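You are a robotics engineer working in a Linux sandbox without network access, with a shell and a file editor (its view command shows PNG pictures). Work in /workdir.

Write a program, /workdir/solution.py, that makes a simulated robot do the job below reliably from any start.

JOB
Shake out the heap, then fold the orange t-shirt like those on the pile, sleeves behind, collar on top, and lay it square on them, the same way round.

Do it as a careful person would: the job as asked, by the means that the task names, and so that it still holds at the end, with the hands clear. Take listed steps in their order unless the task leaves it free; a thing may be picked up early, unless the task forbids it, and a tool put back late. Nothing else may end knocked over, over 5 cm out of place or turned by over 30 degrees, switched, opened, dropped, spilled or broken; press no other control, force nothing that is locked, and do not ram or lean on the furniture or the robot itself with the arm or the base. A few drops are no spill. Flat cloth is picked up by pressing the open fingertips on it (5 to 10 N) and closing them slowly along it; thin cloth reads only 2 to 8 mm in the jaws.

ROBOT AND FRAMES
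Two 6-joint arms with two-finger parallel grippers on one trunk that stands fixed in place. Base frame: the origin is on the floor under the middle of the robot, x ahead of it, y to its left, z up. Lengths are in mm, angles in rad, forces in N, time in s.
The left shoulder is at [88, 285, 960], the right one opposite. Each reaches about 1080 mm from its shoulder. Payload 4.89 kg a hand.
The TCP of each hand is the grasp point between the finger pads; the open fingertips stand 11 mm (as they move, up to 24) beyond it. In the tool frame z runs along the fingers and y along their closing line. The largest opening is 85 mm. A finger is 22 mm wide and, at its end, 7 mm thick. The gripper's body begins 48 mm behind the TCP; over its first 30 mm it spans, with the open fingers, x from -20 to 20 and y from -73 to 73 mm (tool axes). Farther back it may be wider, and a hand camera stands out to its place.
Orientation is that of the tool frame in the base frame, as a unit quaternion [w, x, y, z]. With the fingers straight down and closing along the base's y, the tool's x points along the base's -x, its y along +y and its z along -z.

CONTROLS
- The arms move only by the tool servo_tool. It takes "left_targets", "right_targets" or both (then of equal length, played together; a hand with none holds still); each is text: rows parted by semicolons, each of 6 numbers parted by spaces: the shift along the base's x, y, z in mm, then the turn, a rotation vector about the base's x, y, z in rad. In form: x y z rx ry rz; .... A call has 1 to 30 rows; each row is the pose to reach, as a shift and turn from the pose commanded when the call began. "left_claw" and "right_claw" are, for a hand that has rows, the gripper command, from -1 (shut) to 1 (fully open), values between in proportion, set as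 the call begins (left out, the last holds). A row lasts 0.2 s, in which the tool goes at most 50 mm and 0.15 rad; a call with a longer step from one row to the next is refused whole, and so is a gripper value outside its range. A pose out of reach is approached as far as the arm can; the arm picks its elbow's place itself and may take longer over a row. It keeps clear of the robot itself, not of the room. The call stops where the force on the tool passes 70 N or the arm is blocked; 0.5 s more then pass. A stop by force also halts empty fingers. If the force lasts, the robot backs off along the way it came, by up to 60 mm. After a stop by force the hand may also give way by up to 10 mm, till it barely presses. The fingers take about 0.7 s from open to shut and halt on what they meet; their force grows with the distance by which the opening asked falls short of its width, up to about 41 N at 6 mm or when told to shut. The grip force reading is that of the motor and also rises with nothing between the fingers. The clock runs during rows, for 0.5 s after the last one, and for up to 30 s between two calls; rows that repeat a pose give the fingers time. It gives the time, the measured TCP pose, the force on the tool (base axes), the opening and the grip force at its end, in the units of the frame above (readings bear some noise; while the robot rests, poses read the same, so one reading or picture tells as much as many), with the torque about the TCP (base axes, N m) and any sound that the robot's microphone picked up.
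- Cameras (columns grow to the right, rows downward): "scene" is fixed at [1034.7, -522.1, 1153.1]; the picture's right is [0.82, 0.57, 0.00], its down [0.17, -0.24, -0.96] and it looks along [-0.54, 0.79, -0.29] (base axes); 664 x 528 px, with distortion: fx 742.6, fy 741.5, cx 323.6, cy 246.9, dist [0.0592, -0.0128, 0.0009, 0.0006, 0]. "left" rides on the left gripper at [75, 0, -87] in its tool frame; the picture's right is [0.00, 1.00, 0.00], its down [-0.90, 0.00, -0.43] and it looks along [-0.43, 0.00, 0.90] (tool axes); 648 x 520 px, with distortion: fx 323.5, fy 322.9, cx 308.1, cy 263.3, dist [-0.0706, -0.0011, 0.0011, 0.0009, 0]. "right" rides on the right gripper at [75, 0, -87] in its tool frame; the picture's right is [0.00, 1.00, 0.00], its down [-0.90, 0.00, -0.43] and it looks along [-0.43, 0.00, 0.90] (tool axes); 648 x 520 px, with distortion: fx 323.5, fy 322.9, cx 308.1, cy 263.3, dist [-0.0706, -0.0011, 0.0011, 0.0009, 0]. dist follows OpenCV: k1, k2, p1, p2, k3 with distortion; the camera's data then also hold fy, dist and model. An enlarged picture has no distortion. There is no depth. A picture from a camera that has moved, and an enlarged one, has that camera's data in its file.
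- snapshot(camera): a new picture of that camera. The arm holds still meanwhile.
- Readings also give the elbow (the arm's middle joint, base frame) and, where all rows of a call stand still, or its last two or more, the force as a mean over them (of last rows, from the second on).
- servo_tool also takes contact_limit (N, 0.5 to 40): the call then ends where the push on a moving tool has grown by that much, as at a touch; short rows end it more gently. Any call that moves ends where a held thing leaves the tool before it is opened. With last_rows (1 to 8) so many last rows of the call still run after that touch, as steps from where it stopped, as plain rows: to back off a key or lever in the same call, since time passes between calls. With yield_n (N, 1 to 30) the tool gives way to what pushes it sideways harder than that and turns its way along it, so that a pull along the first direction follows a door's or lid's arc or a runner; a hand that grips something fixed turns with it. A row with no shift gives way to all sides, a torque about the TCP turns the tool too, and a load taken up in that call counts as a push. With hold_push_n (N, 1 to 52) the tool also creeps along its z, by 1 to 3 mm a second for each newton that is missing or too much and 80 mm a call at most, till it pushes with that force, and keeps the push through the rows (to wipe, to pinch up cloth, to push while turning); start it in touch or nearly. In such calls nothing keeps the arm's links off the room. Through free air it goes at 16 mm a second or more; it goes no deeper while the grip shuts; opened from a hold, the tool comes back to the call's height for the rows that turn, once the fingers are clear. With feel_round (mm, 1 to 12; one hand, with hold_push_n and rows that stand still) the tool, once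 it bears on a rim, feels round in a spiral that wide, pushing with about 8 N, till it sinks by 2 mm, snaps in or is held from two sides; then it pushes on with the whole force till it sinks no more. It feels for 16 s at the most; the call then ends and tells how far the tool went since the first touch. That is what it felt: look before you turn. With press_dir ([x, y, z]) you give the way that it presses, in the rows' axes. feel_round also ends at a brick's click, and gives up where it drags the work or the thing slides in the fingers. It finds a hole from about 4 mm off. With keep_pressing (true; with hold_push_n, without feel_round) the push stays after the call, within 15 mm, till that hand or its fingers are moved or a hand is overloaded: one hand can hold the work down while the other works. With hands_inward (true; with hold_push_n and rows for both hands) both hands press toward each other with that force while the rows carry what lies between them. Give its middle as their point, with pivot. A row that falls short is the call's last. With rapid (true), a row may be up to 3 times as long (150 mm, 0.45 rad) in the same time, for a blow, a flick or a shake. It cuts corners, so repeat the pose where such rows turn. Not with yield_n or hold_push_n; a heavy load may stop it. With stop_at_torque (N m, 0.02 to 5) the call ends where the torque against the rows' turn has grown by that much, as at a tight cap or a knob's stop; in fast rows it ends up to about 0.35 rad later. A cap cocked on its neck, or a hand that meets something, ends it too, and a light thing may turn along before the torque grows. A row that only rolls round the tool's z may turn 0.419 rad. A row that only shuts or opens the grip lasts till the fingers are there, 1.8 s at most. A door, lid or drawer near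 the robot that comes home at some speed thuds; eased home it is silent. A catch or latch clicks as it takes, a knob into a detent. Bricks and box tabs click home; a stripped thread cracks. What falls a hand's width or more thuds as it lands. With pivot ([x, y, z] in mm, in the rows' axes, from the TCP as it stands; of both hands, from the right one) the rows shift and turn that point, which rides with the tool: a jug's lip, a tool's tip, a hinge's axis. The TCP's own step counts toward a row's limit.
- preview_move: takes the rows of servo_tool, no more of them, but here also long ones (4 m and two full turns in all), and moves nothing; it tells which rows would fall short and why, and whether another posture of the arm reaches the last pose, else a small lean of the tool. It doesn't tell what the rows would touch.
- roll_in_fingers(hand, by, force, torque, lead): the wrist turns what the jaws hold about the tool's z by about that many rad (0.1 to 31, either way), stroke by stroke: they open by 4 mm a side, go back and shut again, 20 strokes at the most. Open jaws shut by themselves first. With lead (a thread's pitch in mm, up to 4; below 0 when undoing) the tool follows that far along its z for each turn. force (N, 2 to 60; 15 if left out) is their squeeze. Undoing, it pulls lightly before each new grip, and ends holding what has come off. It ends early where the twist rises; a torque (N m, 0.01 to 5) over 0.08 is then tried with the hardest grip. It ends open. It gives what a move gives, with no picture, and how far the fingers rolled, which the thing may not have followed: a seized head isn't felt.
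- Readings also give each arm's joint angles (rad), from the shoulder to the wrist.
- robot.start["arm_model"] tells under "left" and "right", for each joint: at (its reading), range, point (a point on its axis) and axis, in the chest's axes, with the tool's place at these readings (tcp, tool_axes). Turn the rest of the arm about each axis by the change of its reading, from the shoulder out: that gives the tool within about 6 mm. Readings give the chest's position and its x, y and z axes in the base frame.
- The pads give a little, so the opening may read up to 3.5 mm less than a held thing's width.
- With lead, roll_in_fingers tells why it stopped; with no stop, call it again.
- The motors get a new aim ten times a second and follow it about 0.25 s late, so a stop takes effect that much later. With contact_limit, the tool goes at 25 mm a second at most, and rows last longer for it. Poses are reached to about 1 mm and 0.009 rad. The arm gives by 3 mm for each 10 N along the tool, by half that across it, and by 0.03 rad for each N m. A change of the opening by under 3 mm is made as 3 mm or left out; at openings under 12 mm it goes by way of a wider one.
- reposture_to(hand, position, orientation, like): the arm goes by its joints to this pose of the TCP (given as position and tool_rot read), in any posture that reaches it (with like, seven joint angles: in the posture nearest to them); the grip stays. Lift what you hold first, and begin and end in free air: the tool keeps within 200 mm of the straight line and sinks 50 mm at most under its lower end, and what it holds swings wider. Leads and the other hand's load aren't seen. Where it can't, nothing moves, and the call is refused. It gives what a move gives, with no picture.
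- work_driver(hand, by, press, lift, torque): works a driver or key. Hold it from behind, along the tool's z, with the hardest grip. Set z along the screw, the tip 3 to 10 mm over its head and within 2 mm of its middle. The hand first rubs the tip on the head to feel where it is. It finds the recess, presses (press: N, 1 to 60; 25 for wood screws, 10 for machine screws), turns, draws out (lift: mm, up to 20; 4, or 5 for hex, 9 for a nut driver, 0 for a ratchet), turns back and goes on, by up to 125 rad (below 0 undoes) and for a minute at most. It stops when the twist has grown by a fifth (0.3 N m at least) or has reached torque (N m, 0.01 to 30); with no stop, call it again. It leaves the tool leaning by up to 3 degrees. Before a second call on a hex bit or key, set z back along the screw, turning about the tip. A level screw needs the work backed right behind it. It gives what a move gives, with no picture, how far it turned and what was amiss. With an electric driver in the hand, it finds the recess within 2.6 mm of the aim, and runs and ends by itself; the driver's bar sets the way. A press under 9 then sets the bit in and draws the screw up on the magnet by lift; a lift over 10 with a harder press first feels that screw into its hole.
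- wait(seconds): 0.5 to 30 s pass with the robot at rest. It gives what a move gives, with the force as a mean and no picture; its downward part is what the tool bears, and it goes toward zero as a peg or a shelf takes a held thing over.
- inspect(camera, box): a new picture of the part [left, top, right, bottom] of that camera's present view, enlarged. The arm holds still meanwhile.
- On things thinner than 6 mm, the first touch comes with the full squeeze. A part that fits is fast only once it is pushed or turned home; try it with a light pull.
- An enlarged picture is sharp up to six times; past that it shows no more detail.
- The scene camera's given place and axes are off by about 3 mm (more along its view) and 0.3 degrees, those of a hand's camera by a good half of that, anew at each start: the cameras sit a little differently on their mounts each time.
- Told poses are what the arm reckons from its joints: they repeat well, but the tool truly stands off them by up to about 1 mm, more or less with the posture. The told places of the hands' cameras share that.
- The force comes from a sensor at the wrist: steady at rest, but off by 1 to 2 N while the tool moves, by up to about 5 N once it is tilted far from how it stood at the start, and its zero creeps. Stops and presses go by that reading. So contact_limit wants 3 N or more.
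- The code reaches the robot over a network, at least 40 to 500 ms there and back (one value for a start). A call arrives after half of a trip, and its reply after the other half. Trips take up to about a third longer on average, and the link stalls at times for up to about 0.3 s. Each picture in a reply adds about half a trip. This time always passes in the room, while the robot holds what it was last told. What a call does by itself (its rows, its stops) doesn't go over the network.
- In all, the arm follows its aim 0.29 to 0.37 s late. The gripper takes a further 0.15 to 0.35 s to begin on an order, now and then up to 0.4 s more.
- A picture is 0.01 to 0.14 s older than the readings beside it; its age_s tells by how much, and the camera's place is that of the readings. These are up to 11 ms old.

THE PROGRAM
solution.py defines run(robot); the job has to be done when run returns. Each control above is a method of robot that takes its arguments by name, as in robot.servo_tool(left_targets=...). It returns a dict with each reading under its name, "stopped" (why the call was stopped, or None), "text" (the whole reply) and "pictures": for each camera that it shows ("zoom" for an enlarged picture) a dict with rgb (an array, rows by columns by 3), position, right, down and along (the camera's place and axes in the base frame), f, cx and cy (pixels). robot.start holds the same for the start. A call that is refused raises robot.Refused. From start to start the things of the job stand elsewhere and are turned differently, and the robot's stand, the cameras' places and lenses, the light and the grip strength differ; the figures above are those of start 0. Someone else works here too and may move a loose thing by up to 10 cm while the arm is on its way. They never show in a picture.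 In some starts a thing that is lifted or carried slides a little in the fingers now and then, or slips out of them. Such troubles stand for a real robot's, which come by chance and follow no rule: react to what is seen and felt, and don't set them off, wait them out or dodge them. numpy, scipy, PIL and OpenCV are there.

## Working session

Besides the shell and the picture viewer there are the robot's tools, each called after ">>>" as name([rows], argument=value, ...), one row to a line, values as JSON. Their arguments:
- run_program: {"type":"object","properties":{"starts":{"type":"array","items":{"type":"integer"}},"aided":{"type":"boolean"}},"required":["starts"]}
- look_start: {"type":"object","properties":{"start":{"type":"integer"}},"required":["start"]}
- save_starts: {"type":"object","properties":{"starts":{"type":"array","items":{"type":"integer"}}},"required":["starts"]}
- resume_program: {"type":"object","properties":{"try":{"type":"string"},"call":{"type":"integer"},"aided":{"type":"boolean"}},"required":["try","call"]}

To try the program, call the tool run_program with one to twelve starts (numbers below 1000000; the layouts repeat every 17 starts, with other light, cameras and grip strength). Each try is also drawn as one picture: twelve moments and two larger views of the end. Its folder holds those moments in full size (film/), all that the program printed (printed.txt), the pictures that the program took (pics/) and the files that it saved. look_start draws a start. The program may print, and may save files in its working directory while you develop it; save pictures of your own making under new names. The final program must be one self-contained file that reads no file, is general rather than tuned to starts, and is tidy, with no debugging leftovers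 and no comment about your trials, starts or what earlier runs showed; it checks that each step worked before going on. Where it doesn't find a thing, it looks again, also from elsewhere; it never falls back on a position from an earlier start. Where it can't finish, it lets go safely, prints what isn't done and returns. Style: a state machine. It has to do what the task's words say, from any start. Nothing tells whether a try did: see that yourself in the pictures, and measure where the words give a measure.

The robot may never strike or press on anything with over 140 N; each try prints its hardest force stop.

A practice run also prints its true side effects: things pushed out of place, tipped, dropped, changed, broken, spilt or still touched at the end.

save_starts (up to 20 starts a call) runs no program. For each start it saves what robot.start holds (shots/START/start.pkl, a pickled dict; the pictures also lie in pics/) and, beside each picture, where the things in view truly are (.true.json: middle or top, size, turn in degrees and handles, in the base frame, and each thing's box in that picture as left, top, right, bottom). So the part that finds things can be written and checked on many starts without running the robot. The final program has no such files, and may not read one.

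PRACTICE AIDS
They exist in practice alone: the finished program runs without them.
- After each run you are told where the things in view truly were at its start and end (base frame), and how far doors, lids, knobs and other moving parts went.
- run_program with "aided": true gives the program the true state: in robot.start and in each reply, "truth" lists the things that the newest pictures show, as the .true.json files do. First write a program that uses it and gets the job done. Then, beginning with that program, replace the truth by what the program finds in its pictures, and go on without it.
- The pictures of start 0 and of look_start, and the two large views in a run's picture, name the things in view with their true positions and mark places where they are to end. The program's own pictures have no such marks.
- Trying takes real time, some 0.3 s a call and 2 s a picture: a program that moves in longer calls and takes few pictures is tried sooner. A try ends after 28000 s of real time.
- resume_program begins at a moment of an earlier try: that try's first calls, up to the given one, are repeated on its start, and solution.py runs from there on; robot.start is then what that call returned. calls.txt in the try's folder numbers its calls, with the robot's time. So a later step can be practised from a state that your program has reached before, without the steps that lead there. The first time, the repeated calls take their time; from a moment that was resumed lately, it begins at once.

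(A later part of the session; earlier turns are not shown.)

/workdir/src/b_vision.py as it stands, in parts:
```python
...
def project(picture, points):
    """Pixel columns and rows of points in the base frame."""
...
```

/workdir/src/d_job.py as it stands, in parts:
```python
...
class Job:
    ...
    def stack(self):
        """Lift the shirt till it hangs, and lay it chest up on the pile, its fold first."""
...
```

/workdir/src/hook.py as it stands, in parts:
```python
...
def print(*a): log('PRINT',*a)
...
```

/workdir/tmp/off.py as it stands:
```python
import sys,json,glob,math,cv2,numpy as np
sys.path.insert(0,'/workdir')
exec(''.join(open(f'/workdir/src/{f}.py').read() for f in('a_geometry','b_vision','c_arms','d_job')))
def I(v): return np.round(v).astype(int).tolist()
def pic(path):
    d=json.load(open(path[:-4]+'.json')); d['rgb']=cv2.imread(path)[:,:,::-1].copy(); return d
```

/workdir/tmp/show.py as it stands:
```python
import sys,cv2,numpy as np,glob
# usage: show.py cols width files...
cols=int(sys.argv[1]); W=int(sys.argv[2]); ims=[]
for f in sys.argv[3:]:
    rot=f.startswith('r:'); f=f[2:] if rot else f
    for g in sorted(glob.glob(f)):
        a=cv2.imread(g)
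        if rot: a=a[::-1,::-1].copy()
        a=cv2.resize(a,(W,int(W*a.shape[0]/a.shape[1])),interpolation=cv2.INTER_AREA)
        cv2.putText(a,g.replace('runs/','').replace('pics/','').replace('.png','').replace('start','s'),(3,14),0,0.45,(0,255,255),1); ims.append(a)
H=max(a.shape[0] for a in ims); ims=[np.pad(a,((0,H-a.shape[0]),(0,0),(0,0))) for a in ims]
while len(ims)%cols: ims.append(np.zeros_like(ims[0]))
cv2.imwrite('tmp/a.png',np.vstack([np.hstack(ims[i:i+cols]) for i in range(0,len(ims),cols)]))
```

View /workdir/tmp/a1.png

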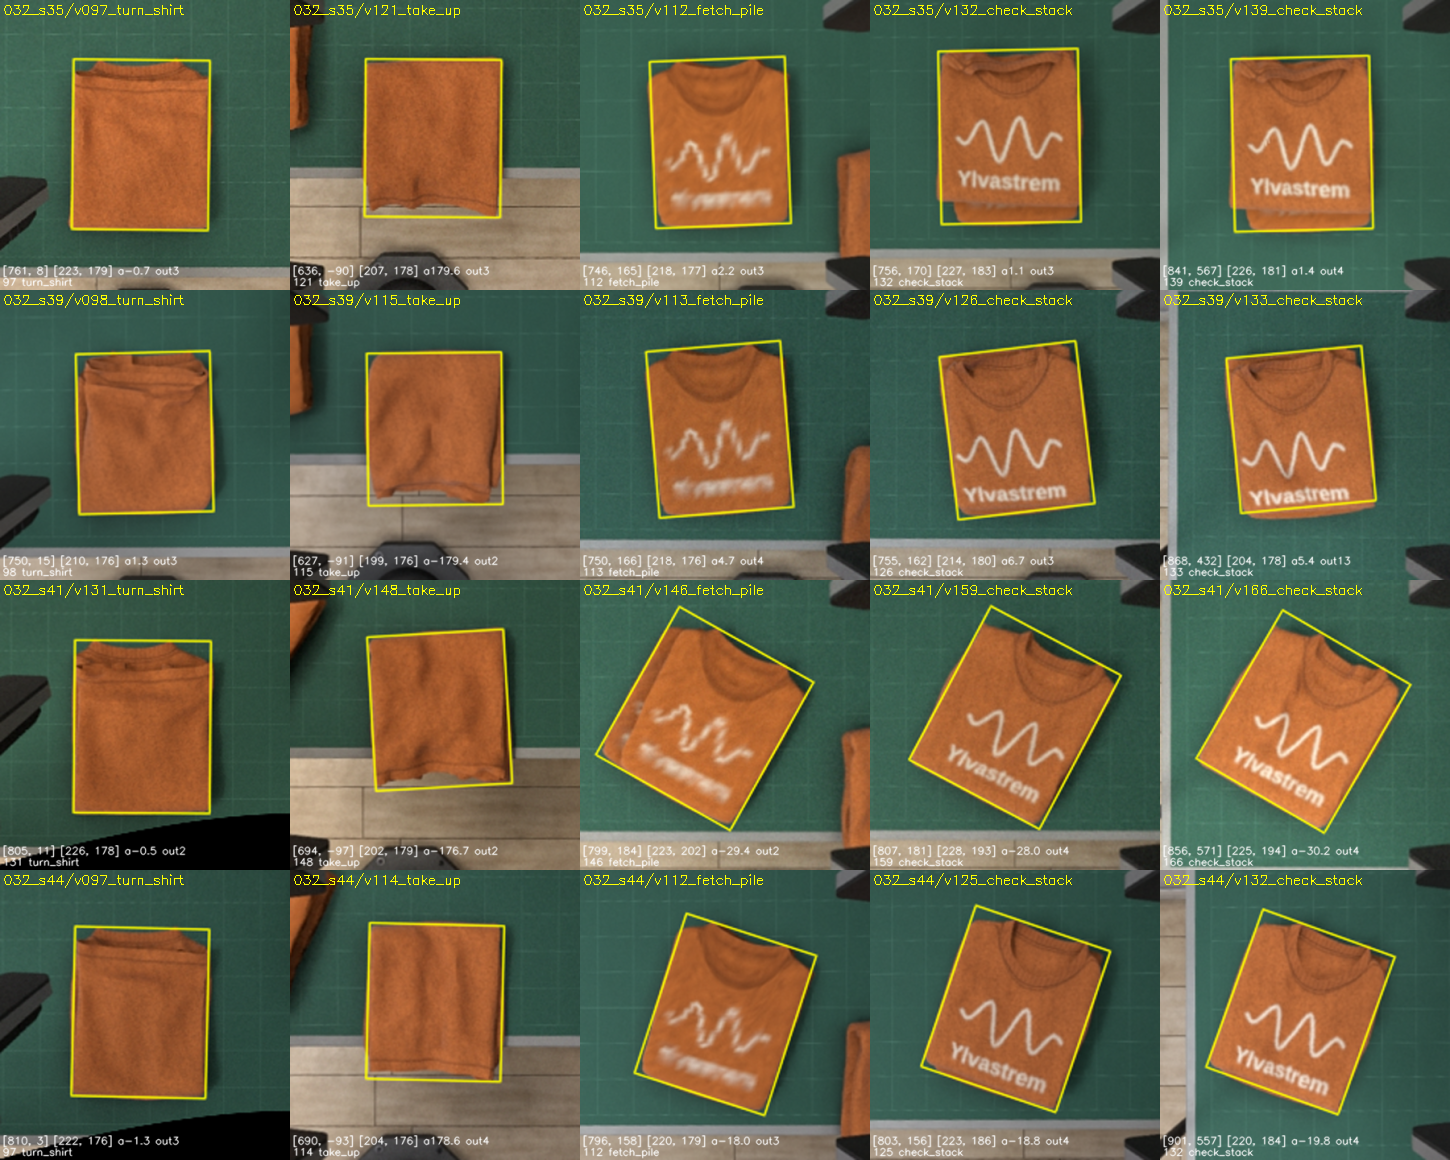

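View /workdir/tmp/a2.png

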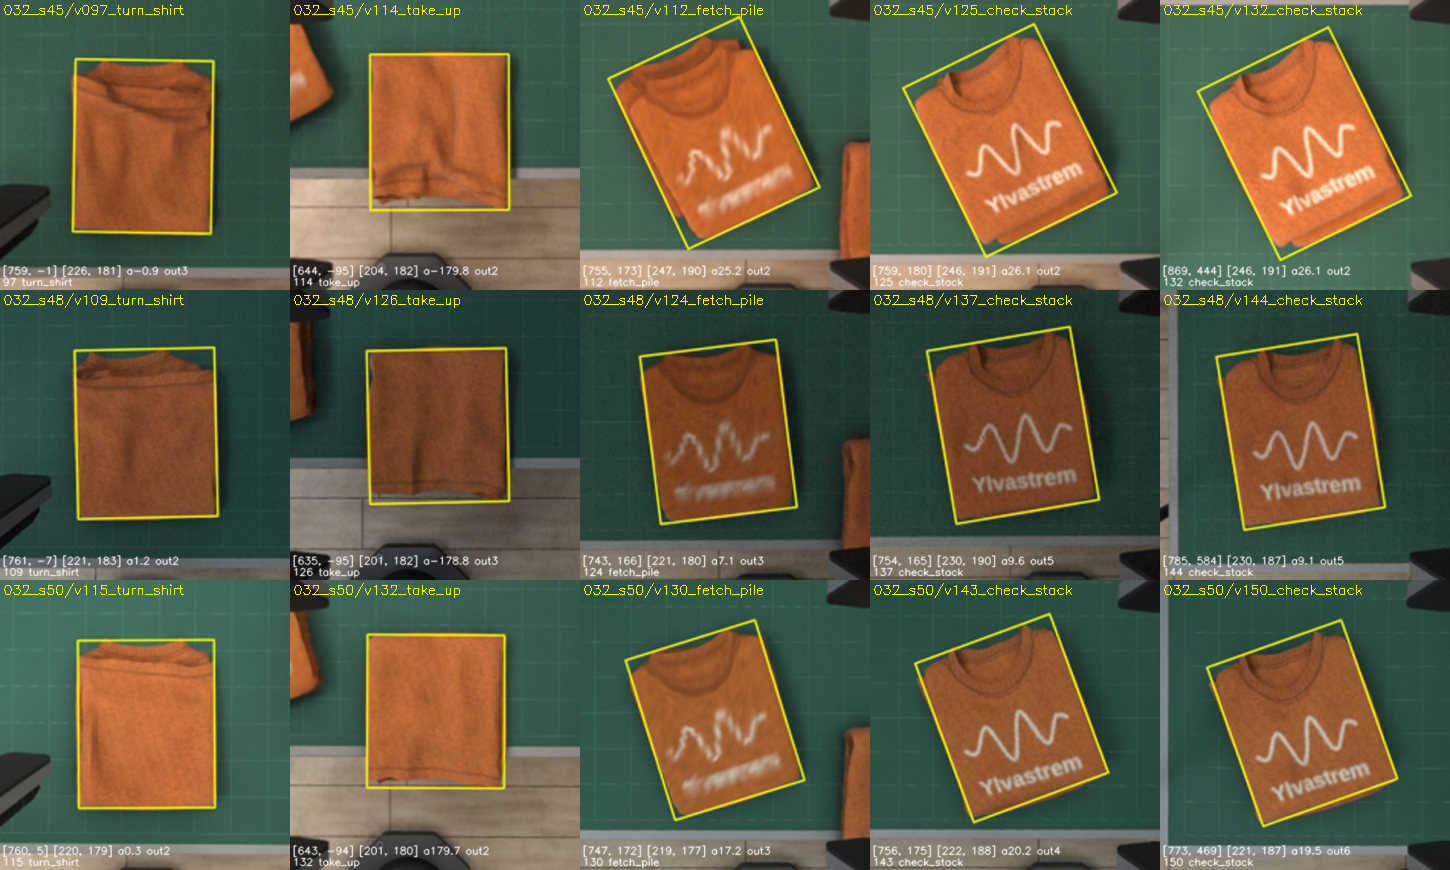

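```bash
cd /workdir; for s in 35 39 41 44 45 48 50; do echo "## $s"; awk '/== fetch_pile/{c++} /== take_up/{c=0} /== return_stack/{c=1} /== check_stack/{c=0} c==1' runs/032_start$s/log.txt | grep '^[0-9]' | sed 's/(.* hand): the force on the tool changed by as much as was a[s]*/TOUCH/' | cut -c1-130; done; cat shots/7/pics/000_scene.true.json | python3 -c "
import json,sys
d=json.load(sys.stdin)
for t in (d if isinstance(d,list) else d.get('things',d)): print(str(t)[:330])"
```

```text
## 35
104 r1133 t279  L[840, 515, 1065] y-1.58 l0.27 F[0, 0, 0] w85.3 R[564, -379, 950] y-0.00 l0.00 F[0, 1, 0] w85.0
106 r1137 t282  L[842, 564, 814] y-1.56 l0.00 F[0, 0, 0] w85.3
107 r1138 t285 TOUCH L[842, 564, 782] y-1.56 l0.00 F[0, 0, 0] w85.3
108 r1141 t286  L[842, 564, 778] y-1.56 l0.00 F[0, 0, 3] w85.3
109 r1150 t292  L[743, 152, 776] y-1.56 l0.00 F[0, 4, 8] w85.7
110 r1153 t293  L[741, 151, 842] y-1.56 l0.00 F[0, 0, -1] w85.3
133 r1382 t350  L[756, 170, 836] y-1.53 l0.00 F[0, 0, 0] w85.3
134 r1393 t353 TOUCH L[756, 170, 791] y-1.54 l0.00 F[0, 0, 2] w85.3
135 r1401 t355  L[757, 170, 790] y-1.54 l0.01 F[0, -1, 6] w85.7
136 r1429 t360  L[843, 572, 789] y-1.54 l0.01 F[-1, -5, 8] w86.0
137 r1436 t361  L[843, 573, 854] y-1.54 l0.00 F[0, 0, 0] w85.3
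## 39
105 r1063 t255  L[862, 379, 1065] y-1.57 l0.27 F[-1, 0, -1] w85.2 R[566, -381, 950] y-0.00 l0.01 F[1, 0, 0] w85.2
107 r1066 t257  L[861, 428, 814] y-1.50 l0.00 F[0, 0, 0] w85.2
108 r1067 t260 TOUCH L[862, 428, 782] y-1.50 l0.00 F[0, 0, -1] w85.2
109 r1069 t261  L[862, 428, 778] y-1.50 l0.00 F[-1, 0, 4] w85.2
110 r1074 t265  L[744, 153, 777] y-1.50 l0.01 F[1, 4, 8] w85.9
111 r1076 t266  L[742, 152, 842] y-1.50 l0.00 F[0, 0, -1] w85.2
127 r1254 t304  L[756, 162, 836] y-1.49 l0.00 F[0, 0, -1] w85.2
128 r1268 t307 TOUCH L[756, 163, 792] y-1.49 l0.00 F[0, 1, 1] w85.2
129 r1279 t308  L[756, 163, 790] y-1.49 l0.00 F[-2, 1, 7] w85.6
130 r1307 t312  L[866, 435, 790] y-1.49 l0.01 F[-2, -4, 9] w85.6
131 r1315 t313  L[866, 436, 855] y-1.49 l0.00 F[-1, 0, -1] w85.2
## 41
138 r1463 t350  L[852, 522, 1065] y-1.57 l0.27 F[0, 0, 0] w85.1 R[614, -380, 950] y-0.01 l0.01 F[0, 1, 1] w84.7
140 r1465 t353  L[854, 572, 814] y-2.12 l0.00 F[0, 0, 0] w85.1
141 r1466 t355 TOUCH L[853, 572, 782] y-2.12 l0.00 F[0, -1, 0] w85.1
142 r1468 t357  L[853, 572, 778] y-2.12 l0.00 F[-1, -1, 4] w85.1
143 r1475 t362  L[794, 152, 777] y-2.12 l0.00 F[1, 4, 8] w85.5
144 r1476 t363  L[793, 152, 843] y-2.12 l0.00 F[0, -1, 0] w85.1
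160 r1582 t402  L[807, 181, 836] y-2.09 l0.00 F[0, 0, 0] w85.1
161 r1589 t405 TOUCH L[808, 181, 792] y-2.09 l0.01 F[-1, 0, 2] w85.1
162 r1595 t406  L[807, 181, 790] y-2.09 l0.01 F[0, 0, 6] w85.1
163 r1624 t411  L[855, 579, 788] y-2.09 l0.01 F[0, -4, 8] w87.0
164 r1629 t412  L[854, 581, 853] y-2.09 l0.00 F[1, 0, 0] w85.1
## 44
104 r1054 t246  L[899, 505, 1066] y-1.58 l0.27 F[-1, 1, 0] w85.1 R[616, -380, 950] y-0.00 l0.00 F[0, 0, -1] w84.8
106 r1057 t249  L[899, 553, 813] y-1.89 l0.00 F[0, 0, 0] w85.1
107 r1059 t251 TOUCH L[899, 553, 782] y-1.89 l0.00 F[0, 0, 0] w85.1
108 r1060 t253  L[899, 553, 778] y-1.89 l0.00 F[-1, 0, 4] w85.1
109 r1068 t258  L[795, 152, 776] y-1.89 l0.00 F[1, 4, 7] w85.6
110 r1069 t259  L[794, 150, 842] y-1.89 l0.00 F[-1, 1, 0] w85.1
126 r1240 t297  L[804, 156, 836] y-1.88 l0.00 F[-1, 0, 0] w85.1
127 r1252 t300 TOUCH L[803, 156, 791] y-1.88 l0.00 F[-1, 1, 2] w85.1
128 r1263 t302  L[804, 156, 790] y-1.88 l0.00 F[-1, 1, 6] w85.1
129 r1311 t306  L[901, 563, 788] y-1.88 l0.00 F[-2, -3, 8] w86.1
130 r1318 t308  L[900, 564, 854] y-1.88 l0.00 F[0, 0, -1] w85.1
## 45
104 r1163 t280  L[869, 393, 1064] y-1.57 l0.27 F[0, 1, 0] w85.2 R[562, -380, 950] y-0.00 l0.00 F[0, 1, 0] w85.2
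106 r1166 t283  L[869, 443, 813] y-1.13 l0.00 F[0, 1, 1] w85.2
107 r1168 t285 TOUCH L[869, 443, 781] y-1.13 l0.00 F[0, 0, 0] w85.2
108 r1170 t287  L[870, 443, 777] y-1.13 l0.00 F[0, 0, 4] w85.2
109 r1176 t291  L[740, 153, 776] y-1.13 l0.01 F[1, 4, 8] w86.0
110 r1178 t292  L[738, 152, 842] y-1.13 l0.00 F[0, 0, 0] w85.2
126 r1361 t334  L[759, 179, 836] y-1.14 l0.00 F[0, 0, 0] w84.8
127 r1370 t337 TOUCH L[759, 180, 791] y-1.14 l0.00 F[0, 0, 2] w85.2
128 r1379 t339  L[759, 180, 789] y-1.14 l0.00 F[0, 0, 6] w85.5
129 r1405 t343  L[871, 449, 788] y-1.13 l0.00 F[-1, -4, 10] w85.5
130 r1412 t344  L[871, 451, 854] y-1.13 l0.00 F[1, 0, 1] w84.8
## 48
116 r1311 t285  L[783, 531, 1064] y-1.57 l0.27 F[-1, 0, 0] w85.1 R[562, -381, 950] y0.00 l0.00 F[0, 1, 0] w85.1
118 r1313 t287  L[784, 580, 814] y-1.47 l0.00 F[0, 0, 0] w85.1
119 r1315 t290 TOUCH L[784, 580, 782] y-1.47 l0.00 F[0, 0, -1] w85.1
120 r1316 t291  L[784, 580, 778] y-1.47 l0.00 F[0, -1, 4] w85.1
121 r1322 t296  L[742, 152, 776] y-1.47 l0.00 F[1, 4, 7] w85.5
122 r1324 t297  L[742, 152, 842] y-1.47 l0.00 F[0, 0, 0] w85.1
138 r1474 t340  L[754, 165, 835] y-1.44 l0.00 F[0, 0, 1] w85.1
139 r1482 t343 TOUCH L[753, 166, 791] y-1.44 l0.00 F[0, 0, 3] w85.1
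140 r1487 t344  L[753, 166, 789] y-1.44 l0.00 F[-1, 0, 7] w85.5
141 r1515 t349  L[784, 588, 788] y-1.44 l0.00 F[0, -4, 9] w85.9
142 r1521 t350  L[784, 590, 855] y-1.44 l0.01 F[0, 0, 0] w85.1
## 50
122 r1298 t328  L[771, 416, 1066] y-1.57 l0.27 F[0, 0, -1] w85.2 R[564, -380, 951] y-0.00 l0.01 F[0, 0, 0] w85.2
124 r1300 t331  L[772, 466, 814] y-1.25 l0.01 F[0, 0, 1] w85.2
125 r1302 t334 TOUCH L[772, 465, 782] y-1.25 l0.00 F[0, 0, 0] w85.2
126 r1303 t336  L[772, 465, 778] y-1.25 l0.00 F[-1, 0, 4] w85.2
127 r1309 t340  L[744, 152, 777] y-1.25 l0.00 F[-1, 4, 8] w85.6
128 r1310 t341  L[743, 150, 843] y-1.25 l0.00 F[0, 1, 0] w85.2
144 r1448 t385  L[756, 175, 836] y-1.27 l0.00 F[0, 0, 0] w85.2
145 r1458 t388 TOUCH L[757, 175, 791] y-1.27 l0.00 F[0, 0, 3] w85.2
146 r1467 t390  L[756, 175, 790] y-1.27 l0.00 F[-1, 0, 7] w85.6
147 r1495 t394  L[772, 473, 789] y-1.27 l0.01 F[0, -4, 9] w85.6
148 r1504 t395  L[772, 474, 855] y-1.27 l0.00 F[0, 0, 0] w85.2
{'name': 'orange t-shirt', 'centre': [826.0, 234.0, 762.0], 'corners': [[754.0, 333.0, 733.0], [724.0, 284.0, 734.0], [875.0, 117.0, 738.0], [926.0, 191.0, 732.0]], 'top_z': 841.0, 'own_corners': [[747.0, 229.0, 731.0], [819.0, 238.0, 731.0], [876.0, 136.0, 731.0], [770.0, 311.0, 731.0]], 'lies_open': 0.21, 'neck': [910.0, 212.0
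{'name': 'folded orange t-shirt', 'centre': [854.0, 571.0, 761.0], 'size': [189.0, 229.0, 21.0], 'yaw': -122.0, 'tilt': 0, 'foot_top_z': [751.0, 772.0], 'box': [542, 295, 686, 381]}
{'name': 'folded orange t-shirt', 'centre': [856.0, 564.0, 740.0], 'size': [189.0, 229.0, 21.0], 'yaw': -125.0, 'tilt': 0, 'foot_top_z': [728.0, 752.0], 'box': [541, 320, 686, 399]}
```

```bash
cd /workdir; sed -n '/== take_up (after call 112)/,/== check_stack (after call 130)/p' runs/032_start35/log.txt | cut -c1-190; echo; sed -n '/== take_up (after call 112)/,/== check_stack (after call 123)/p' runs/032_start44/log.txt | cut -c1-190;  python3 tmp/show.py 5 320 'runs/032_start39/v0[5-9]*.png' 'runs/032_start39/v1[3-9]*.png' 'runs/032_start39/v2*.png'
```

```text
== take_up (after call 112) table 730.1 top 770.9 {1: 86.63169156078715, -1: 92.01549674357702}
113 r1162 t300  L[564, 380, 950] y-0.00 l0.00 F[0, 0, 0] w85.3 R[626, -40, 1051] y1.58 l0.27 F[0, 0, 2] w85.0
   box [642, -93] [207, 178] a-176.3 out4
115 r1166 t305  R[635, -93, 787] y0.06 l0.00 F[0, 0, 1] w85.0
116 r1178 t307 (right hand): the force on the tool changed by as much as was a R[635, -94, 752] y0.06 l0.00 F[0, 0, 3] w85.3
117 r1191 t309  R[635, -94, 752] y0.06 l0.00 F[0, 0, 3] w85.3
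118 r1200 t310  R[627, -90, 752] y-0.00 l0.00 F[1, -1, 4] w85.3
119 r1209 t312  R[626, -90, 820] y-0.00 l0.00 F[0, 0, 0] w85.0
== take_up (after call 119) table 730.1 top 770.9 {1: 86.63169156078715, -1: 92.01549674357702}
120 r1214 t316  L[564, 380, 950] y0.00 l0.00 F[0, 0, 0] w85.3 R[626, -41, 1052] y1.57 l0.27 F[0, 0, 1] w85.0
   box [636, -90] [207, 178] a179.6 out3
122 r1226 t321  L[584, -24, 722] y-1.58 l1.05 F[-1, -1, 0] w85.3 R[583, -156, 723] y1.56 l1.05 F[0, 0, 2] w85.0
123 r1241 t323  L[569, -23, 774] y-1.58 l1.05 F[-1, -1, 0] w85.3 R[568, -156, 774] y1.57 l1.05 F[2, 0, 2] w85.0
124 r1254 t325  L[547, -23, 761] y-1.58 l1.05 F[0, -1, 1] w40.0 R[547, -155, 761] y1.56 l1.05 F[2, 0, 2] w40.3
125 r1271 t327  L[548, -23, 761] y-1.57 l1.05 F[0, -1, 1] w7.9 R[547, -155, 761] y1.56 l1.05 F[1, -1, 2] w7.9
== stack (after call 125) table 730.1 top 770.9 {1: 86.63169156078715, -1: 92.01549674357702}
126 r1304 t331  L[709, -23, 1009] y-1.57 l0.00 F[0, 0, -1] w7.9 R[709, -159, 1008] y1.56 l0.00 F[0, 0, 0] w7.9
127 r1313 t333 (left hand): the force on the tool changed by as much as was as L[710, -18, 1009] y-1.57 l0.01 F[0, -2, -1] w7.9 R[709, -164, 1010] y1.56 l0.00 F[0, 2, 1] w7.9
128 r1330 t336  L[640, 233, 1008] y-1.53 l0.35 F[0, -1, 0] w7.9 R[644, 89, 1007] y1.61 l0.35 F[0, 1, 1] w7.9
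129 r1357 t340  L[802, 239, 816] y-1.52 l0.00 F[0, -1, 3] w7.9 R[808, 96, 816] y1.60 l0.00 F[-1, 1, 4] w7.9
130 r1375 t343  L[854, 242, 885] y-1.52 l0.00 F[0, 0, 0] w25.9 R[860, 97, 885] y1.60 l0.19 F[0, 0, 0] w25.9
== check_stack (after call 130) table 730.1 top 770.9 {1: 86.63169156078715, -1: 92.01549674357702}

== take_up (after call 112) table 730.0 top 771.1 {1: 85.73391493706771, -1: 89.47506142590409}
113 r1074 t265  L[616, 380, 950] y0.00 l0.00 F[0, 1, 0] w85.1 R[676, -41, 1051] y1.58 l0.27 F[0, -2, -1] w84.8
   box [690, -93] [204, 176] a178.6 out4
115 r1082 t270  L[634, -26, 722] y-1.59 l1.05 F[0, -1, 1] w85.1 R[631, -158, 722] y1.55 l1.05 F[-3, 0, 1] w84.8
116 r1091 t272  L[618, -26, 774] y-1.60 l1.05 F[-1, -1, 1] w85.1 R[616, -157, 774] y1.55 l1.05 F[-2, 0, 0] w84.8
117 r1098 t274  L[598, -25, 760] y-1.60 l1.05 F[-1, -2, 2] w40.0 R[594, -157, 761] y1.55 l1.05 F[-2, 0, 1] w40.3
118 r1109 t275  L[598, -25, 760] y-1.60 l1.05 F[-1, -2, 2] w6.4 R[594, -157, 761] y1.54 l1.05 F[-2, 0, 2] w6.4
== stack (after call 118) table 730.0 top 771.1 {1: 85.73391493706771, -1: 89.47506142590409}
119 r1143 t279  L[764, -26, 1014] y-1.59 l0.00 F[0, 0, -1] w6.4 R[760, -163, 1013] y1.55 l0.00 F[0, 1, -1] w6.1
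120 r1153 t281 (left hand): the force on the tool changed by as much as was as L[764, -22, 1013] y-1.60 l0.01 F[0, -1, -1] w6.4 R[760, -167, 1014] y1.55 l0.00 F[0, 2, -1] w6.1
121 r1175 t284  L[716, 259, 1012] y-1.88 l0.24 F[-1, -1, 0] w6.4 R[673, 123, 1012] y1.26 l0.25 F[1, 1, -1] w6.1
122 r1207 t288  L[878, 207, 817] y-1.89 l0.01 F[-1, -1, 2] w6.4 R[833, 71, 817] y1.26 l0.00 F[0, 1, 3] w6.1
123 r1234 t291  L[927, 191, 885] y-1.89 l0.01 F[0, 1, -1] w26.4 R[883, 54, 885] y1.26 l0.18 F[0, 1, 0] w25.9
== check_stack (after call 123) table 730.0 top 771.1 {1: 85.73391493706771, -1: 89.47506142590409}
```

View /workdir/tmp/a.png

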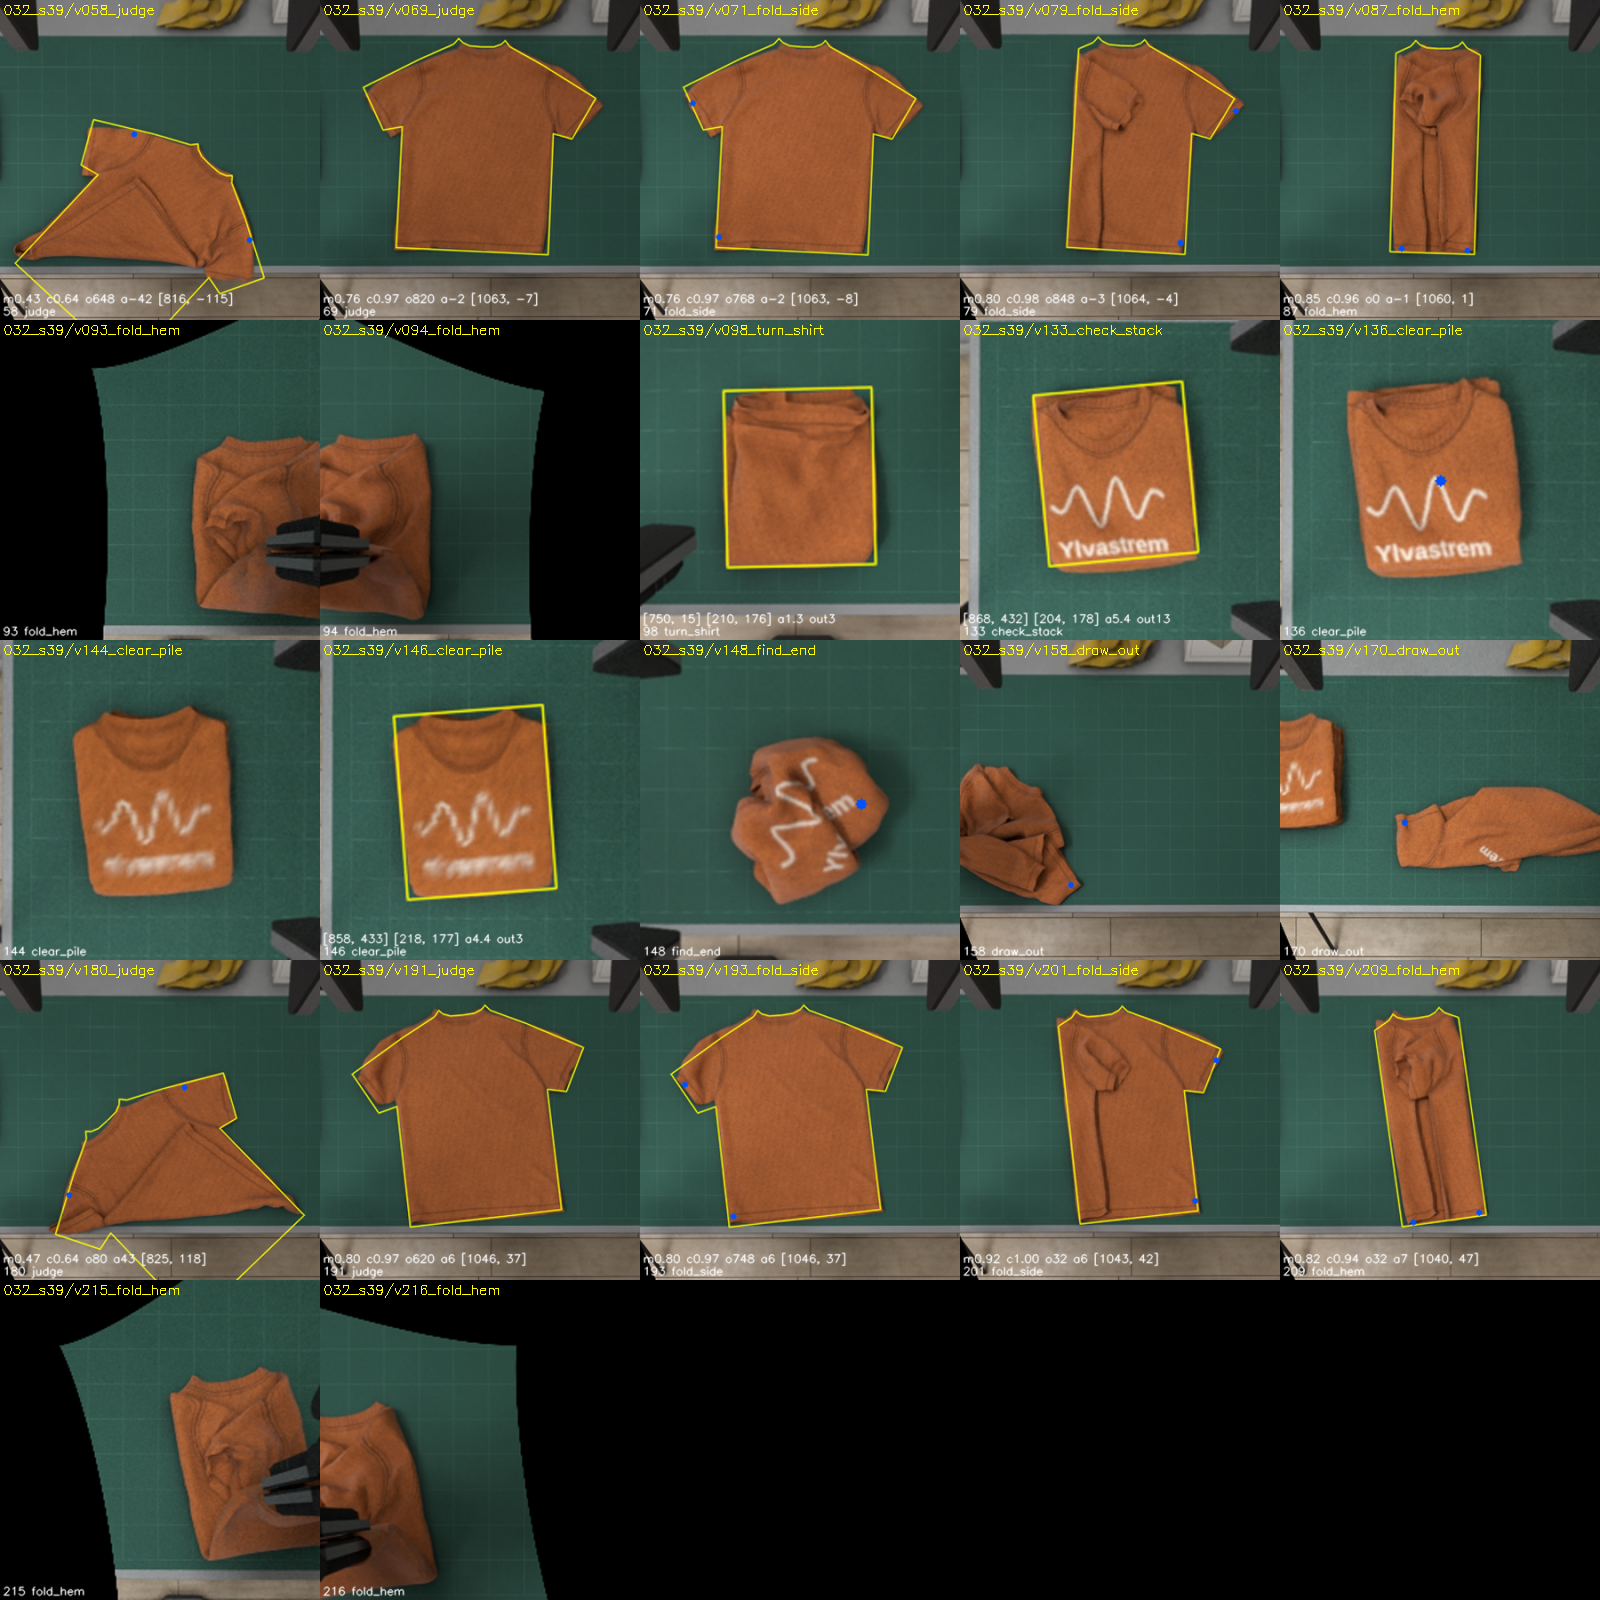

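```bash
cd /workdir; for d in runs/032_start{35,39,41,44,45,48,50} runs/029_start*; do echo "## $d"; awk '/== fold_hem/{c++} /== turn_shirt/{if(c)exit} c==1' $d/log.txt | grep '^[0-9]' | sed -n '2,7p' | cut -c1-150; done 2>/dev/null | head -120; python3 tmp/show.py 4 400 'runs/032_start39/v087*.png' 'runs/032_start45/v*fold_hem.png' 'runs/032_start44/v*fold_hem.png' 
```

```text
## runs/032_start35
87 r925 t238  L[611, 65, 762] y-1.60 l0.01 F[0, 0, 0] w30.2 R[606, -70, 762] y1.53 l0.01 F[-1, 0, 2] w29.9
88 r933 t239  L[612, 65, 757] y-1.60 l0.01 F[0, 1, 6] w30.2 R[606, -70, 758] y1.53 l0.00 F[0, 0, 3] w29.9
89 r948 t242  L[612, 65, 758] y-1.60 l0.01 F[1, -1, 6] w3.2 R[606, -70, 758] y1.53 l0.00 F[0, 0, 6] w2.2
90 r960 t244  L[454, 72, 766] y-1.60 l0.01 F[0, 0, 0] w2.9 R[449, -65, 767] y1.54 l0.00 F[1, 0, 1] w2.2
91 r978 t248  L[700, 62, 902] y-1.60 l0.00 F[0, 0, 0] w2.9 R[695, -74, 902] y1.54 l0.00 F[0, 0, 1] w2.2
94 r1001 t251  L[825, 74, 777] y-1.55 l0.01 F[0, 0, 0] w2.9 R[825, -61, 777] y1.57 l0.01 F[0, 0, 1] w2.2
## runs/032_start39
88 r847 t216  L[634, 80, 762] y-1.60 l0.01 F[0, 0, 0] w30.1 R[630, -57, 762] y1.55 l0.00 F[0, 0, 2] w30.1
89 r856 t218  L[635, 80, 757] y-1.60 l0.01 F[0, 1, 9] w30.4 R[630, -57, 759] y1.55 l0.00 F[1, 0, 2] w30.1
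90 r872 t220  L[635, 79, 758] y-1.59 l0.01 F[2, 0, 8] w4.0 R[630, -57, 759] y1.55 l0.00 F[0, -1, 7] w2.8
91 r888 t222  L[458, 84, 765] y-1.58 l0.01 F[0, 0, -1] w4.0 R[456, -52, 765] y1.55 l0.01 F[1, 1, 0] w2.5
92 r907 t225  L[701, 78, 902] y-1.58 l0.00 F[-1, 0, -1] w4.0 R[697, -58, 903] y1.56 l0.00 F[1, 0, 0] w2.5
95 r929 t228  L[809, 85, 778] y-1.56 l0.00 F[0, 0, 0] w4.0 R[809, -52, 777] y1.59 l0.00 F[1, 1, 1] w2.5
## runs/032_start41
121 r1317 t311  L[687, 73, 761] y-1.60 l0.01 F[0, 0, 0] w30.0 R[685, -62, 762] y1.55 l0.01 F[0, 1, 1] w29.6
122 r1324 t312  L[688, 73, 757] y-1.60 l0.01 F[0, 0, 7] w30.3 R[684, -62, 758] y1.55 l0.01 F[0, 0, 2] w29.6
123 r1335 t314  L[688, 73, 758] y-1.60 l0.00 F[0, 0, 7] w3.7 R[685, -62, 759] y1.55 l0.01 F[0, -1, 6] w2.2
124 r1344 t317  L[508, 78, 765] y-1.60 l0.00 F[0, 0, 0] w3.3 R[505, -58, 766] y1.55 l0.00 F[1, 0, 0] w2.2
125 r1360 t320  L[743, 72, 902] y-1.60 l0.00 F[0, 0, -1] w3.3 R[739, -64, 901] y1.55 l0.00 F[0, 0, 0] w2.2
128 r1377 t323  L[862, 78, 776] y-1.57 l0.00 F[0, 0, 1] w3.3 R[863, -57, 777] y1.57 l0.00 F[0, 0, 1] w2.2
## runs/032_start44
87 r804 t208  L[668, 68, 762] y-1.60 l0.00 F[0, 0, 0] w30.4 R[664, -68, 761] y1.55 l0.01 F[0, 0, 0] w30.1
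88 r812 t210  L[668, 68, 757] y-1.60 l0.01 F[0, 0, 6] w30.4 R[665, -68, 757] y1.55 l0.01 F[0, -1, 7] w30.4
89 r823 t211  L[669, 68, 758] y-1.60 l0.01 F[0, 0, 8] w2.9 R[665, -67, 758] y1.55 l0.01 F[2, 0, 8] w1.6
90 r836 t213  L[505, 72, 765] y-1.59 l0.01 F[0, 0, 0] w2.9 R[502, -63, 765] y1.56 l0.01 F[0, 0, 0] w1.6
91 r853 t217  L[749, 66, 902] y-1.59 l0.00 F[-1, 0, 0] w2.9 R[745, -69, 902] y1.55 l0.00 F[0, 0, 0] w1.6
94 r874 t220  L[871, 67, 777] y-1.58 l0.00 F[0, 0, 1] w2.9 R[869, -68, 777] y1.56 l0.00 F[0, 0, 0] w1.6
## runs/032_start45
87 r939 t238  L[620, 68, 761] y-1.62 l0.00 F[0, 0, 1] w30.5 R[612, -68, 761] y1.51 l0.00 F[0, 0, 0] w30.5
88 r947 t240  L[620, 68, 758] y-1.62 l0.00 F[0, 0, 2] w30.5 R[613, -68, 757] y1.51 l0.01 F[-1, -1, 6] w30.5
89 r959 t242  L[620, 68, 758] y-1.62 l0.01 F[0, 0, 6] w3.2 R[613, -68, 759] y1.51 l0.01 F[1, 0, 7] w2.8
90 r971 t244  L[459, 76, 766] y-1.62 l0.00 F[0, 0, 0] w3.2 R[451, -60, 765] y1.51 l0.01 F[0, 0, 0] w2.8
91 r993 t249  L[692, 64, 902] y-1.62 l0.00 F[0, 0, 0] w3.2 R[685, -71, 902] y1.51 l0.00 F[-1, 1, 0] w2.5
94 r1016 t252  L[815, 65, 777] y-1.59 l0.00 F[0, 0, 1] w3.2 R[811, -69, 778] y1.54 l0.00 F[-1, 0, 0] w2.5
## runs/032_start48
99 r1051 t246  L[630, 53, 761] y-1.55 l0.01 F[0, 0, 1] w29.6 R[633, -82, 761] y1.59 l0.00 F[0, 0, 1] w30.0
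100 r1058 t248  L[632, 54, 757] y-1.55 l0.01 F[-1, 0, 5] w29.6 R[634, -82, 756] y1.59 l0.00 F[-1, 0, 6] w30.0
101 r1073 t250  L[632, 54, 758] y-1.54 l0.01 F[1, -2, 6] w4.9 R[634, -82, 758] y1.59 l0.00 F[1, 0, 7] w2.3
102 r1098 t252  L[460, 50, 765] y-1.54 l0.01 F[-1, -2, 0] w4.6 R[463, -86, 765] y1.60 l0.00 F[0, 0, 0] w2.3
103 r1142 t256  L[687, 56, 901] y-1.54 l0.00 F[0, 0, 0] w4.2 R[690, -81, 901] y1.60 l0.00 F[-1, 1, 0] w2.3
106 r1181 t259  L[807, 67, 776] y-1.51 l0.00 F[0, 0, 1] w4.2 R[814, -69, 777] y1.61 l0.00 F[0, 1, 1] w2.3
## runs/032_start50
105 r1079 t285  L[613, 72, 762] y-1.58 l0.01 F[0, 0, 0] w30.0 R[610, -64, 762] y1.55 l0.00 F[0, 0, 1] w30.4
106 r1087 t287  L[614, 72, 757] y-1.58 l0.01 F[0, 1, 6] w30.4 R[612, -64, 757] y1.55 l0.01 F[0, -2, 7] w30.8
107 r1103 t289  L[615, 72, 758] y-1.58 l0.01 F[0, 0, 9] w4.0 R[611, -64, 759] y1.55 l0.00 F[2, 0, 7] w2.0
108 r1115 t292  L[456, 74, 765] y-1.57 l0.00 F[0, 0, 0] w4.0 R[456, -62, 766] y1.56 l0.01 F[1, 0, 0] w2.0
109 r1142 t295  L[694, 71, 902] y-1.57 l0.00 F[0, 0, 0] w4.0 R[692, -65, 902] y1.57 l0.01 F[0, 0, 0] w2.0
112 r1175 t299  L[815, 77, 777] y-1.54 l0.00 F[0, 0, 0] w4.0 R[816, -58, 777] y1.59 l0.01 F[0, 0, 0] w2.0
## runs/029_start34
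86 r919 t224  L[625, 58, 762] y-1.60 l0.00 F[0, 0, 1] w30.4 R[619, -82, 761] y1.54 l0.01 F[0, 0, 0] w30.0
87 r927 t226  L[625, 58, 758] y-1.60 l0.00 F[0, 1, 1] w30.4 R[620, -82, 757] y1.54 l0.01 F[0, 0, 7] w30.4
88 r939 t228  L[626, 58, 758] y-1.60 l0.00 F[-1, 1, 8] w5.1 R[621, -82, 758] y1.54 l0.01 F[2, -1, 8] w2.7
89 r949 t230  L[465, 64, 766] y-1.60 l0.00 F[0, 0, 0] w5.1 R[460, -76, 765] y1.54 l0.00 F[1, 0, -1] w2.3
90 r976 t235  L[823, 51, 777] y-1.60 l0.00 F[-1, 0, 1] w5.1 R[819, -88, 777] y1.54 l0.00 F[0, 0, 0] w2.3
91 r990 t237  L[859, 50, 846] y-1.60 l0.00 F[-1, 0, 0] w30.4 R[854, -90, 846] y1.54 l0.00 F[0, 0, -1] w30.4
## runs/029_start35
## runs/029_start36
86 r868 t225  L[620, 71, 761] y-1.56 l0.01 F[0, -1, 0] w30.0 R[620, -68, 762] y1.58 l0.01 F[0, 1, 1] w30.4
87 r875 t226  L[619, 72, 758] y-1.57 l0.01 F[-1, -2, 4] w30.4 R[621, -68, 757] y1.58 l0.00 F[-1, 0, 5] w30.4
88 r887 t229  L[621, 72, 758] y-1.56 l0.00 F[0, -2, 8] w4.0 R[622, -68, 758] y1.58 l0.01 F[1, 0, 6] w2.0
89 r896 t231  L[462, 70, 765] y-1.56 l0.00 F[0, -1, -1] w4.0 R[463, -70, 765] y1.58 l0.00 F[0, 0, 0] w2.0
90 r922 t236  L[824, 73, 777] y-1.56 l0.00 F[0, -1, 0] w4.0 R[826, -66, 777] y1.58 l0.00 F[0, 0, 0] w2.0
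91 r940 t239  L[859, 74, 847] y-1.56 l0.00 F[-1, -1, 0] w30.0 R[860, -66, 846] y1.58 l0.01 F[0, 1, 0] w30.0
## runs/029_start38
140 r1448 t349  L[625, 75, 761] y-1.61 l0.01 F[0, -1, 1] w29.6 R[619, -64, 761] y1.53 l0.00 F[1, -1, 0] w29.6
141 r1454 t350  L[625, 76, 757] y-1.61 l0.01 F[0, 1, 5] w30.1 R[620, -65, 756] y1.53 l0.01 F[1, -1, 8] w30.4
142 r1460 t352  L[626, 75, 757] y-1.61 l0.01 F[1, 0, 8] w2.9 R[620, -65, 757] y1.53 l0.01 F[3, -1, 8] w2.4
143 r1469 t354  L[468, 83, 766] y-1.61 l0.00 F[1, 0, 0] w2.9 R[462, -57, 765] y1.53 l0.01 F[0, -1, -1] w2.4
144 r1487 t358  L[828, 67, 776] y-1.62 l0.01 F[0, 0, 1] w2.9 R[822, -73, 777] y1.52 l0.00 F[0, 0, 0] w2.4
145 r1496 t361  L[862, 65, 846] y-1.62 l0.01 F[0, 0, 0] w29.6 R[857, -74, 846] y1.52 l0.00 F[0, -1, -1] w30.4
## runs/029_start41
## runs/029_start42
142 r1487 t345  L[623, 29, 762] y-1.58 l0.00 F[0, 0, 0] w29.9 R[622, -111, 762] y1.56 l0.01 F[0, 0, 0] w29.7
143 r1492 t346  L[624, 29, 758] y-1.58 l0.01 F[0, -1, 8] w29.9 R[622, -111, 758] y1.55 l0.00 F[-1, -1, 5] w29.7
144 r1518 t352  L[624, 29, 759] y-1.58 l0.01 F[1, 0, 8] w3.3 R[622, -111, 758] y1.56 l0.01 F[0, 0, 7] w1.5
145 r1527 t354  L[467, 32, 765] y-1.58 l0.01 F[1, 0, 0] w2.9 R[466, -109, 766] y1.56 l0.01 F[0, 0, 0] w1.5
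146 r1542 t359  L[823, 25, 777] y-1.58 l0.00 F[0, 0, 0] w2.9 R[821, -113, 776] y1.56 l0.00 F[0, 0, 1] w1.5
147 r1552 t362  L[858, 25, 847] y-1.58 l0.00 F[0, 0, -1] w29.9 R[856, -114, 847] y1.56 l0.00 F[0, 0, 0] w29.7
## runs/029_start43
85 r871 t223  L[641, 102, 762] y-1.67 l0.00 F[0, 0, 1] w30.0 R[626, -37, 762] y1.47 l0.01 F[-1, 0, -1] w30.0
86 r879 t225  L[641, 102, 757] y-1.67 l0.00 F[0, 0, 6] w30.0 R[627, -37, 757] y1.47 l0.01 F[0, -1, 7] w30.4
87 r890 t226  L[642, 102, 757] y-1.67 l0.01 F[0, -1, 7] w4.7 R[627, -36, 758] y1.47 l0.01 F[0, 0, 8] w3.1
88 r904 t228  L[480, 118, 766] y-1.66 l0.00 F[1, 0, 0] w4.7 R[467, -22, 765] y1.48 l0.01 F[0, 0, 0] w3.1
89 r932 t233  L[827, 83, 777] y-1.67 l0.00 F[-1, 0, 0] w4.7 R[814, -55, 777] y1.48 l0.00 F[0, -1, 0] w3.1
90 r947 t236  L[862, 79, 847] y-1.67 l0.00 F[-1, 0, 0] w29.6 R[849, -59, 847] y1.48 l0.00 F[0, 0, -1] w30.0
## runs/029_start46
86 r783 t199  L[625, 48, 761] y-1.61 l0.01 F[0, 0, 0] w30.0 R[618, -92, 761] y1.52 l0.01 F[1, 0, 1] w30.0
87 r789 t200  L[625, 48, 758] y-1.61 l0.01 F[0, 1, 6] w30.0 R[618, -92, 756] y1.52 l0.01 F[0, -1, 8] w30.0
88 r799 t202  L[625, 48, 759] y-1.61 l0.01 F[1, 0, 8] w4.4 R[618, -92, 758] y1.52 l0.01 F[1, 0, 7] w2.0
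89 r809 t204  L[470, 56, 765] y-1.61 l0.01 F[1, 0, -1] w3.6 R[462, -84, 765] y1.52 l0.00 F[1, 0, 0] w2.0
90 r838 t208  L[831, 39, 777] y-1.61 l0.01 F[0, 0, 0] w3.6 R[825, -102, 777] y1.52 l0.00 F[0, 0, 0] w2.0
91 r851 t211  L[866, 36, 847] y-1.61 l0.01 F[0, 0, -1] w29.6 R[860, -104, 846] y1.53 l0.00 F[0, -1, 0] w29.6
```

```bash
cd /workdir; cat > tmp/big.py <<'E'
import sys; exec(open('/workdir/tmp/off.py').read())
import re,os
def pics_of(d):
    return sorted(glob.glob(d+'/pics/*.png'))
def plan_crop(path,c,z,r=150,s=3):
    p=pic(path); xs=c[0]+r-np.arange(2*r*s)/s; ys=c[1]+r-np.arange(2*r*s)/s
    g=np.stack(np.meshgrid(xs,ys,[z],indexing='ij'),-1)[:,:,0]
    u,v=(a.astype(np.float32) for a in project(p,g))
    return cv2.remap(p['rgb'],u,v,cv2.INTER_CUBIC)[:,:,::-1]
E
ls runs/032_start39/pics | grep png | head -50 | tr '\n' ' '; sed -n 90,100p runs/032_start39/calls.txt | cut -c1-150
```

```text
000_left.png 000_right.png 000_scene.png 002_left.png 003_right.png 006_left.png 011_left.png 021_left.png 035_zoom.png 049_zoom.png 063_zoom.png 078_zoom.png 092_zoom.png 095_zoom.png 104_zoom.png 114_zoom.png 121_left.png 122_right.png 127_right.png 136_left.png 144_left.png 146_right.png 159_left.png 167_left.png 170_left.png 179_left.png 182_left.png 184_right.png 195_zoom.png 209_zoom.png 220_zoom.png 232_zoom.png 234_zoom.png 243_zoom.png 251_zoom.png 258_left.png 259_right.png 90 219.9 s servo_tool
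91 222.1 s servo_tool
92 225.4 s servo_tool
93 225.6 s snapshot
94 225.8 s snapshot
95 228.3 s servo_tool
96 231.3 s servo_tool
97 234.8 s servo_tool
98 235.0 s snapshot
99 237.3 s servo_tool
100 239.9 s servo_tool
```

```bash
cd /workdir; python3 - <<'E'
exec(open('tmp/big.py').read())
d='runs/032_start39/pics/'
a=plan_crop(d+'127_right.png',(750,15),745,130,3)
b=cv2.resize(cv2.imread(d+'121_left.png'),(972,780))
p45=[p for p in pics_of('runs/032_start45')]
print([p[-14:] for p in p45])
cv2.imwrite('tmp/a.png',np.hstack([a,b]))
E
```

```text
['s/000_left.png', '/000_right.png', '/000_scene.png', 's/002_left.png', '/003_right.png', 's/006_left.png', 's/011_left.png', 's/022_left.png', 's/036_zoom.png', 's/051_zoom.png', 's/065_zoom.png', 's/079_zoom.png', 's/093_zoom.png', 's/095_zoom.png', 's/105_zoom.png', 's/115_zoom.png', 's/122_left.png', '/123_right.png', '/127_right.png', 's/137_left.png', 's/144_left.png', '/147_right.png', 's/160_left.png', 's/167_left.png']
```

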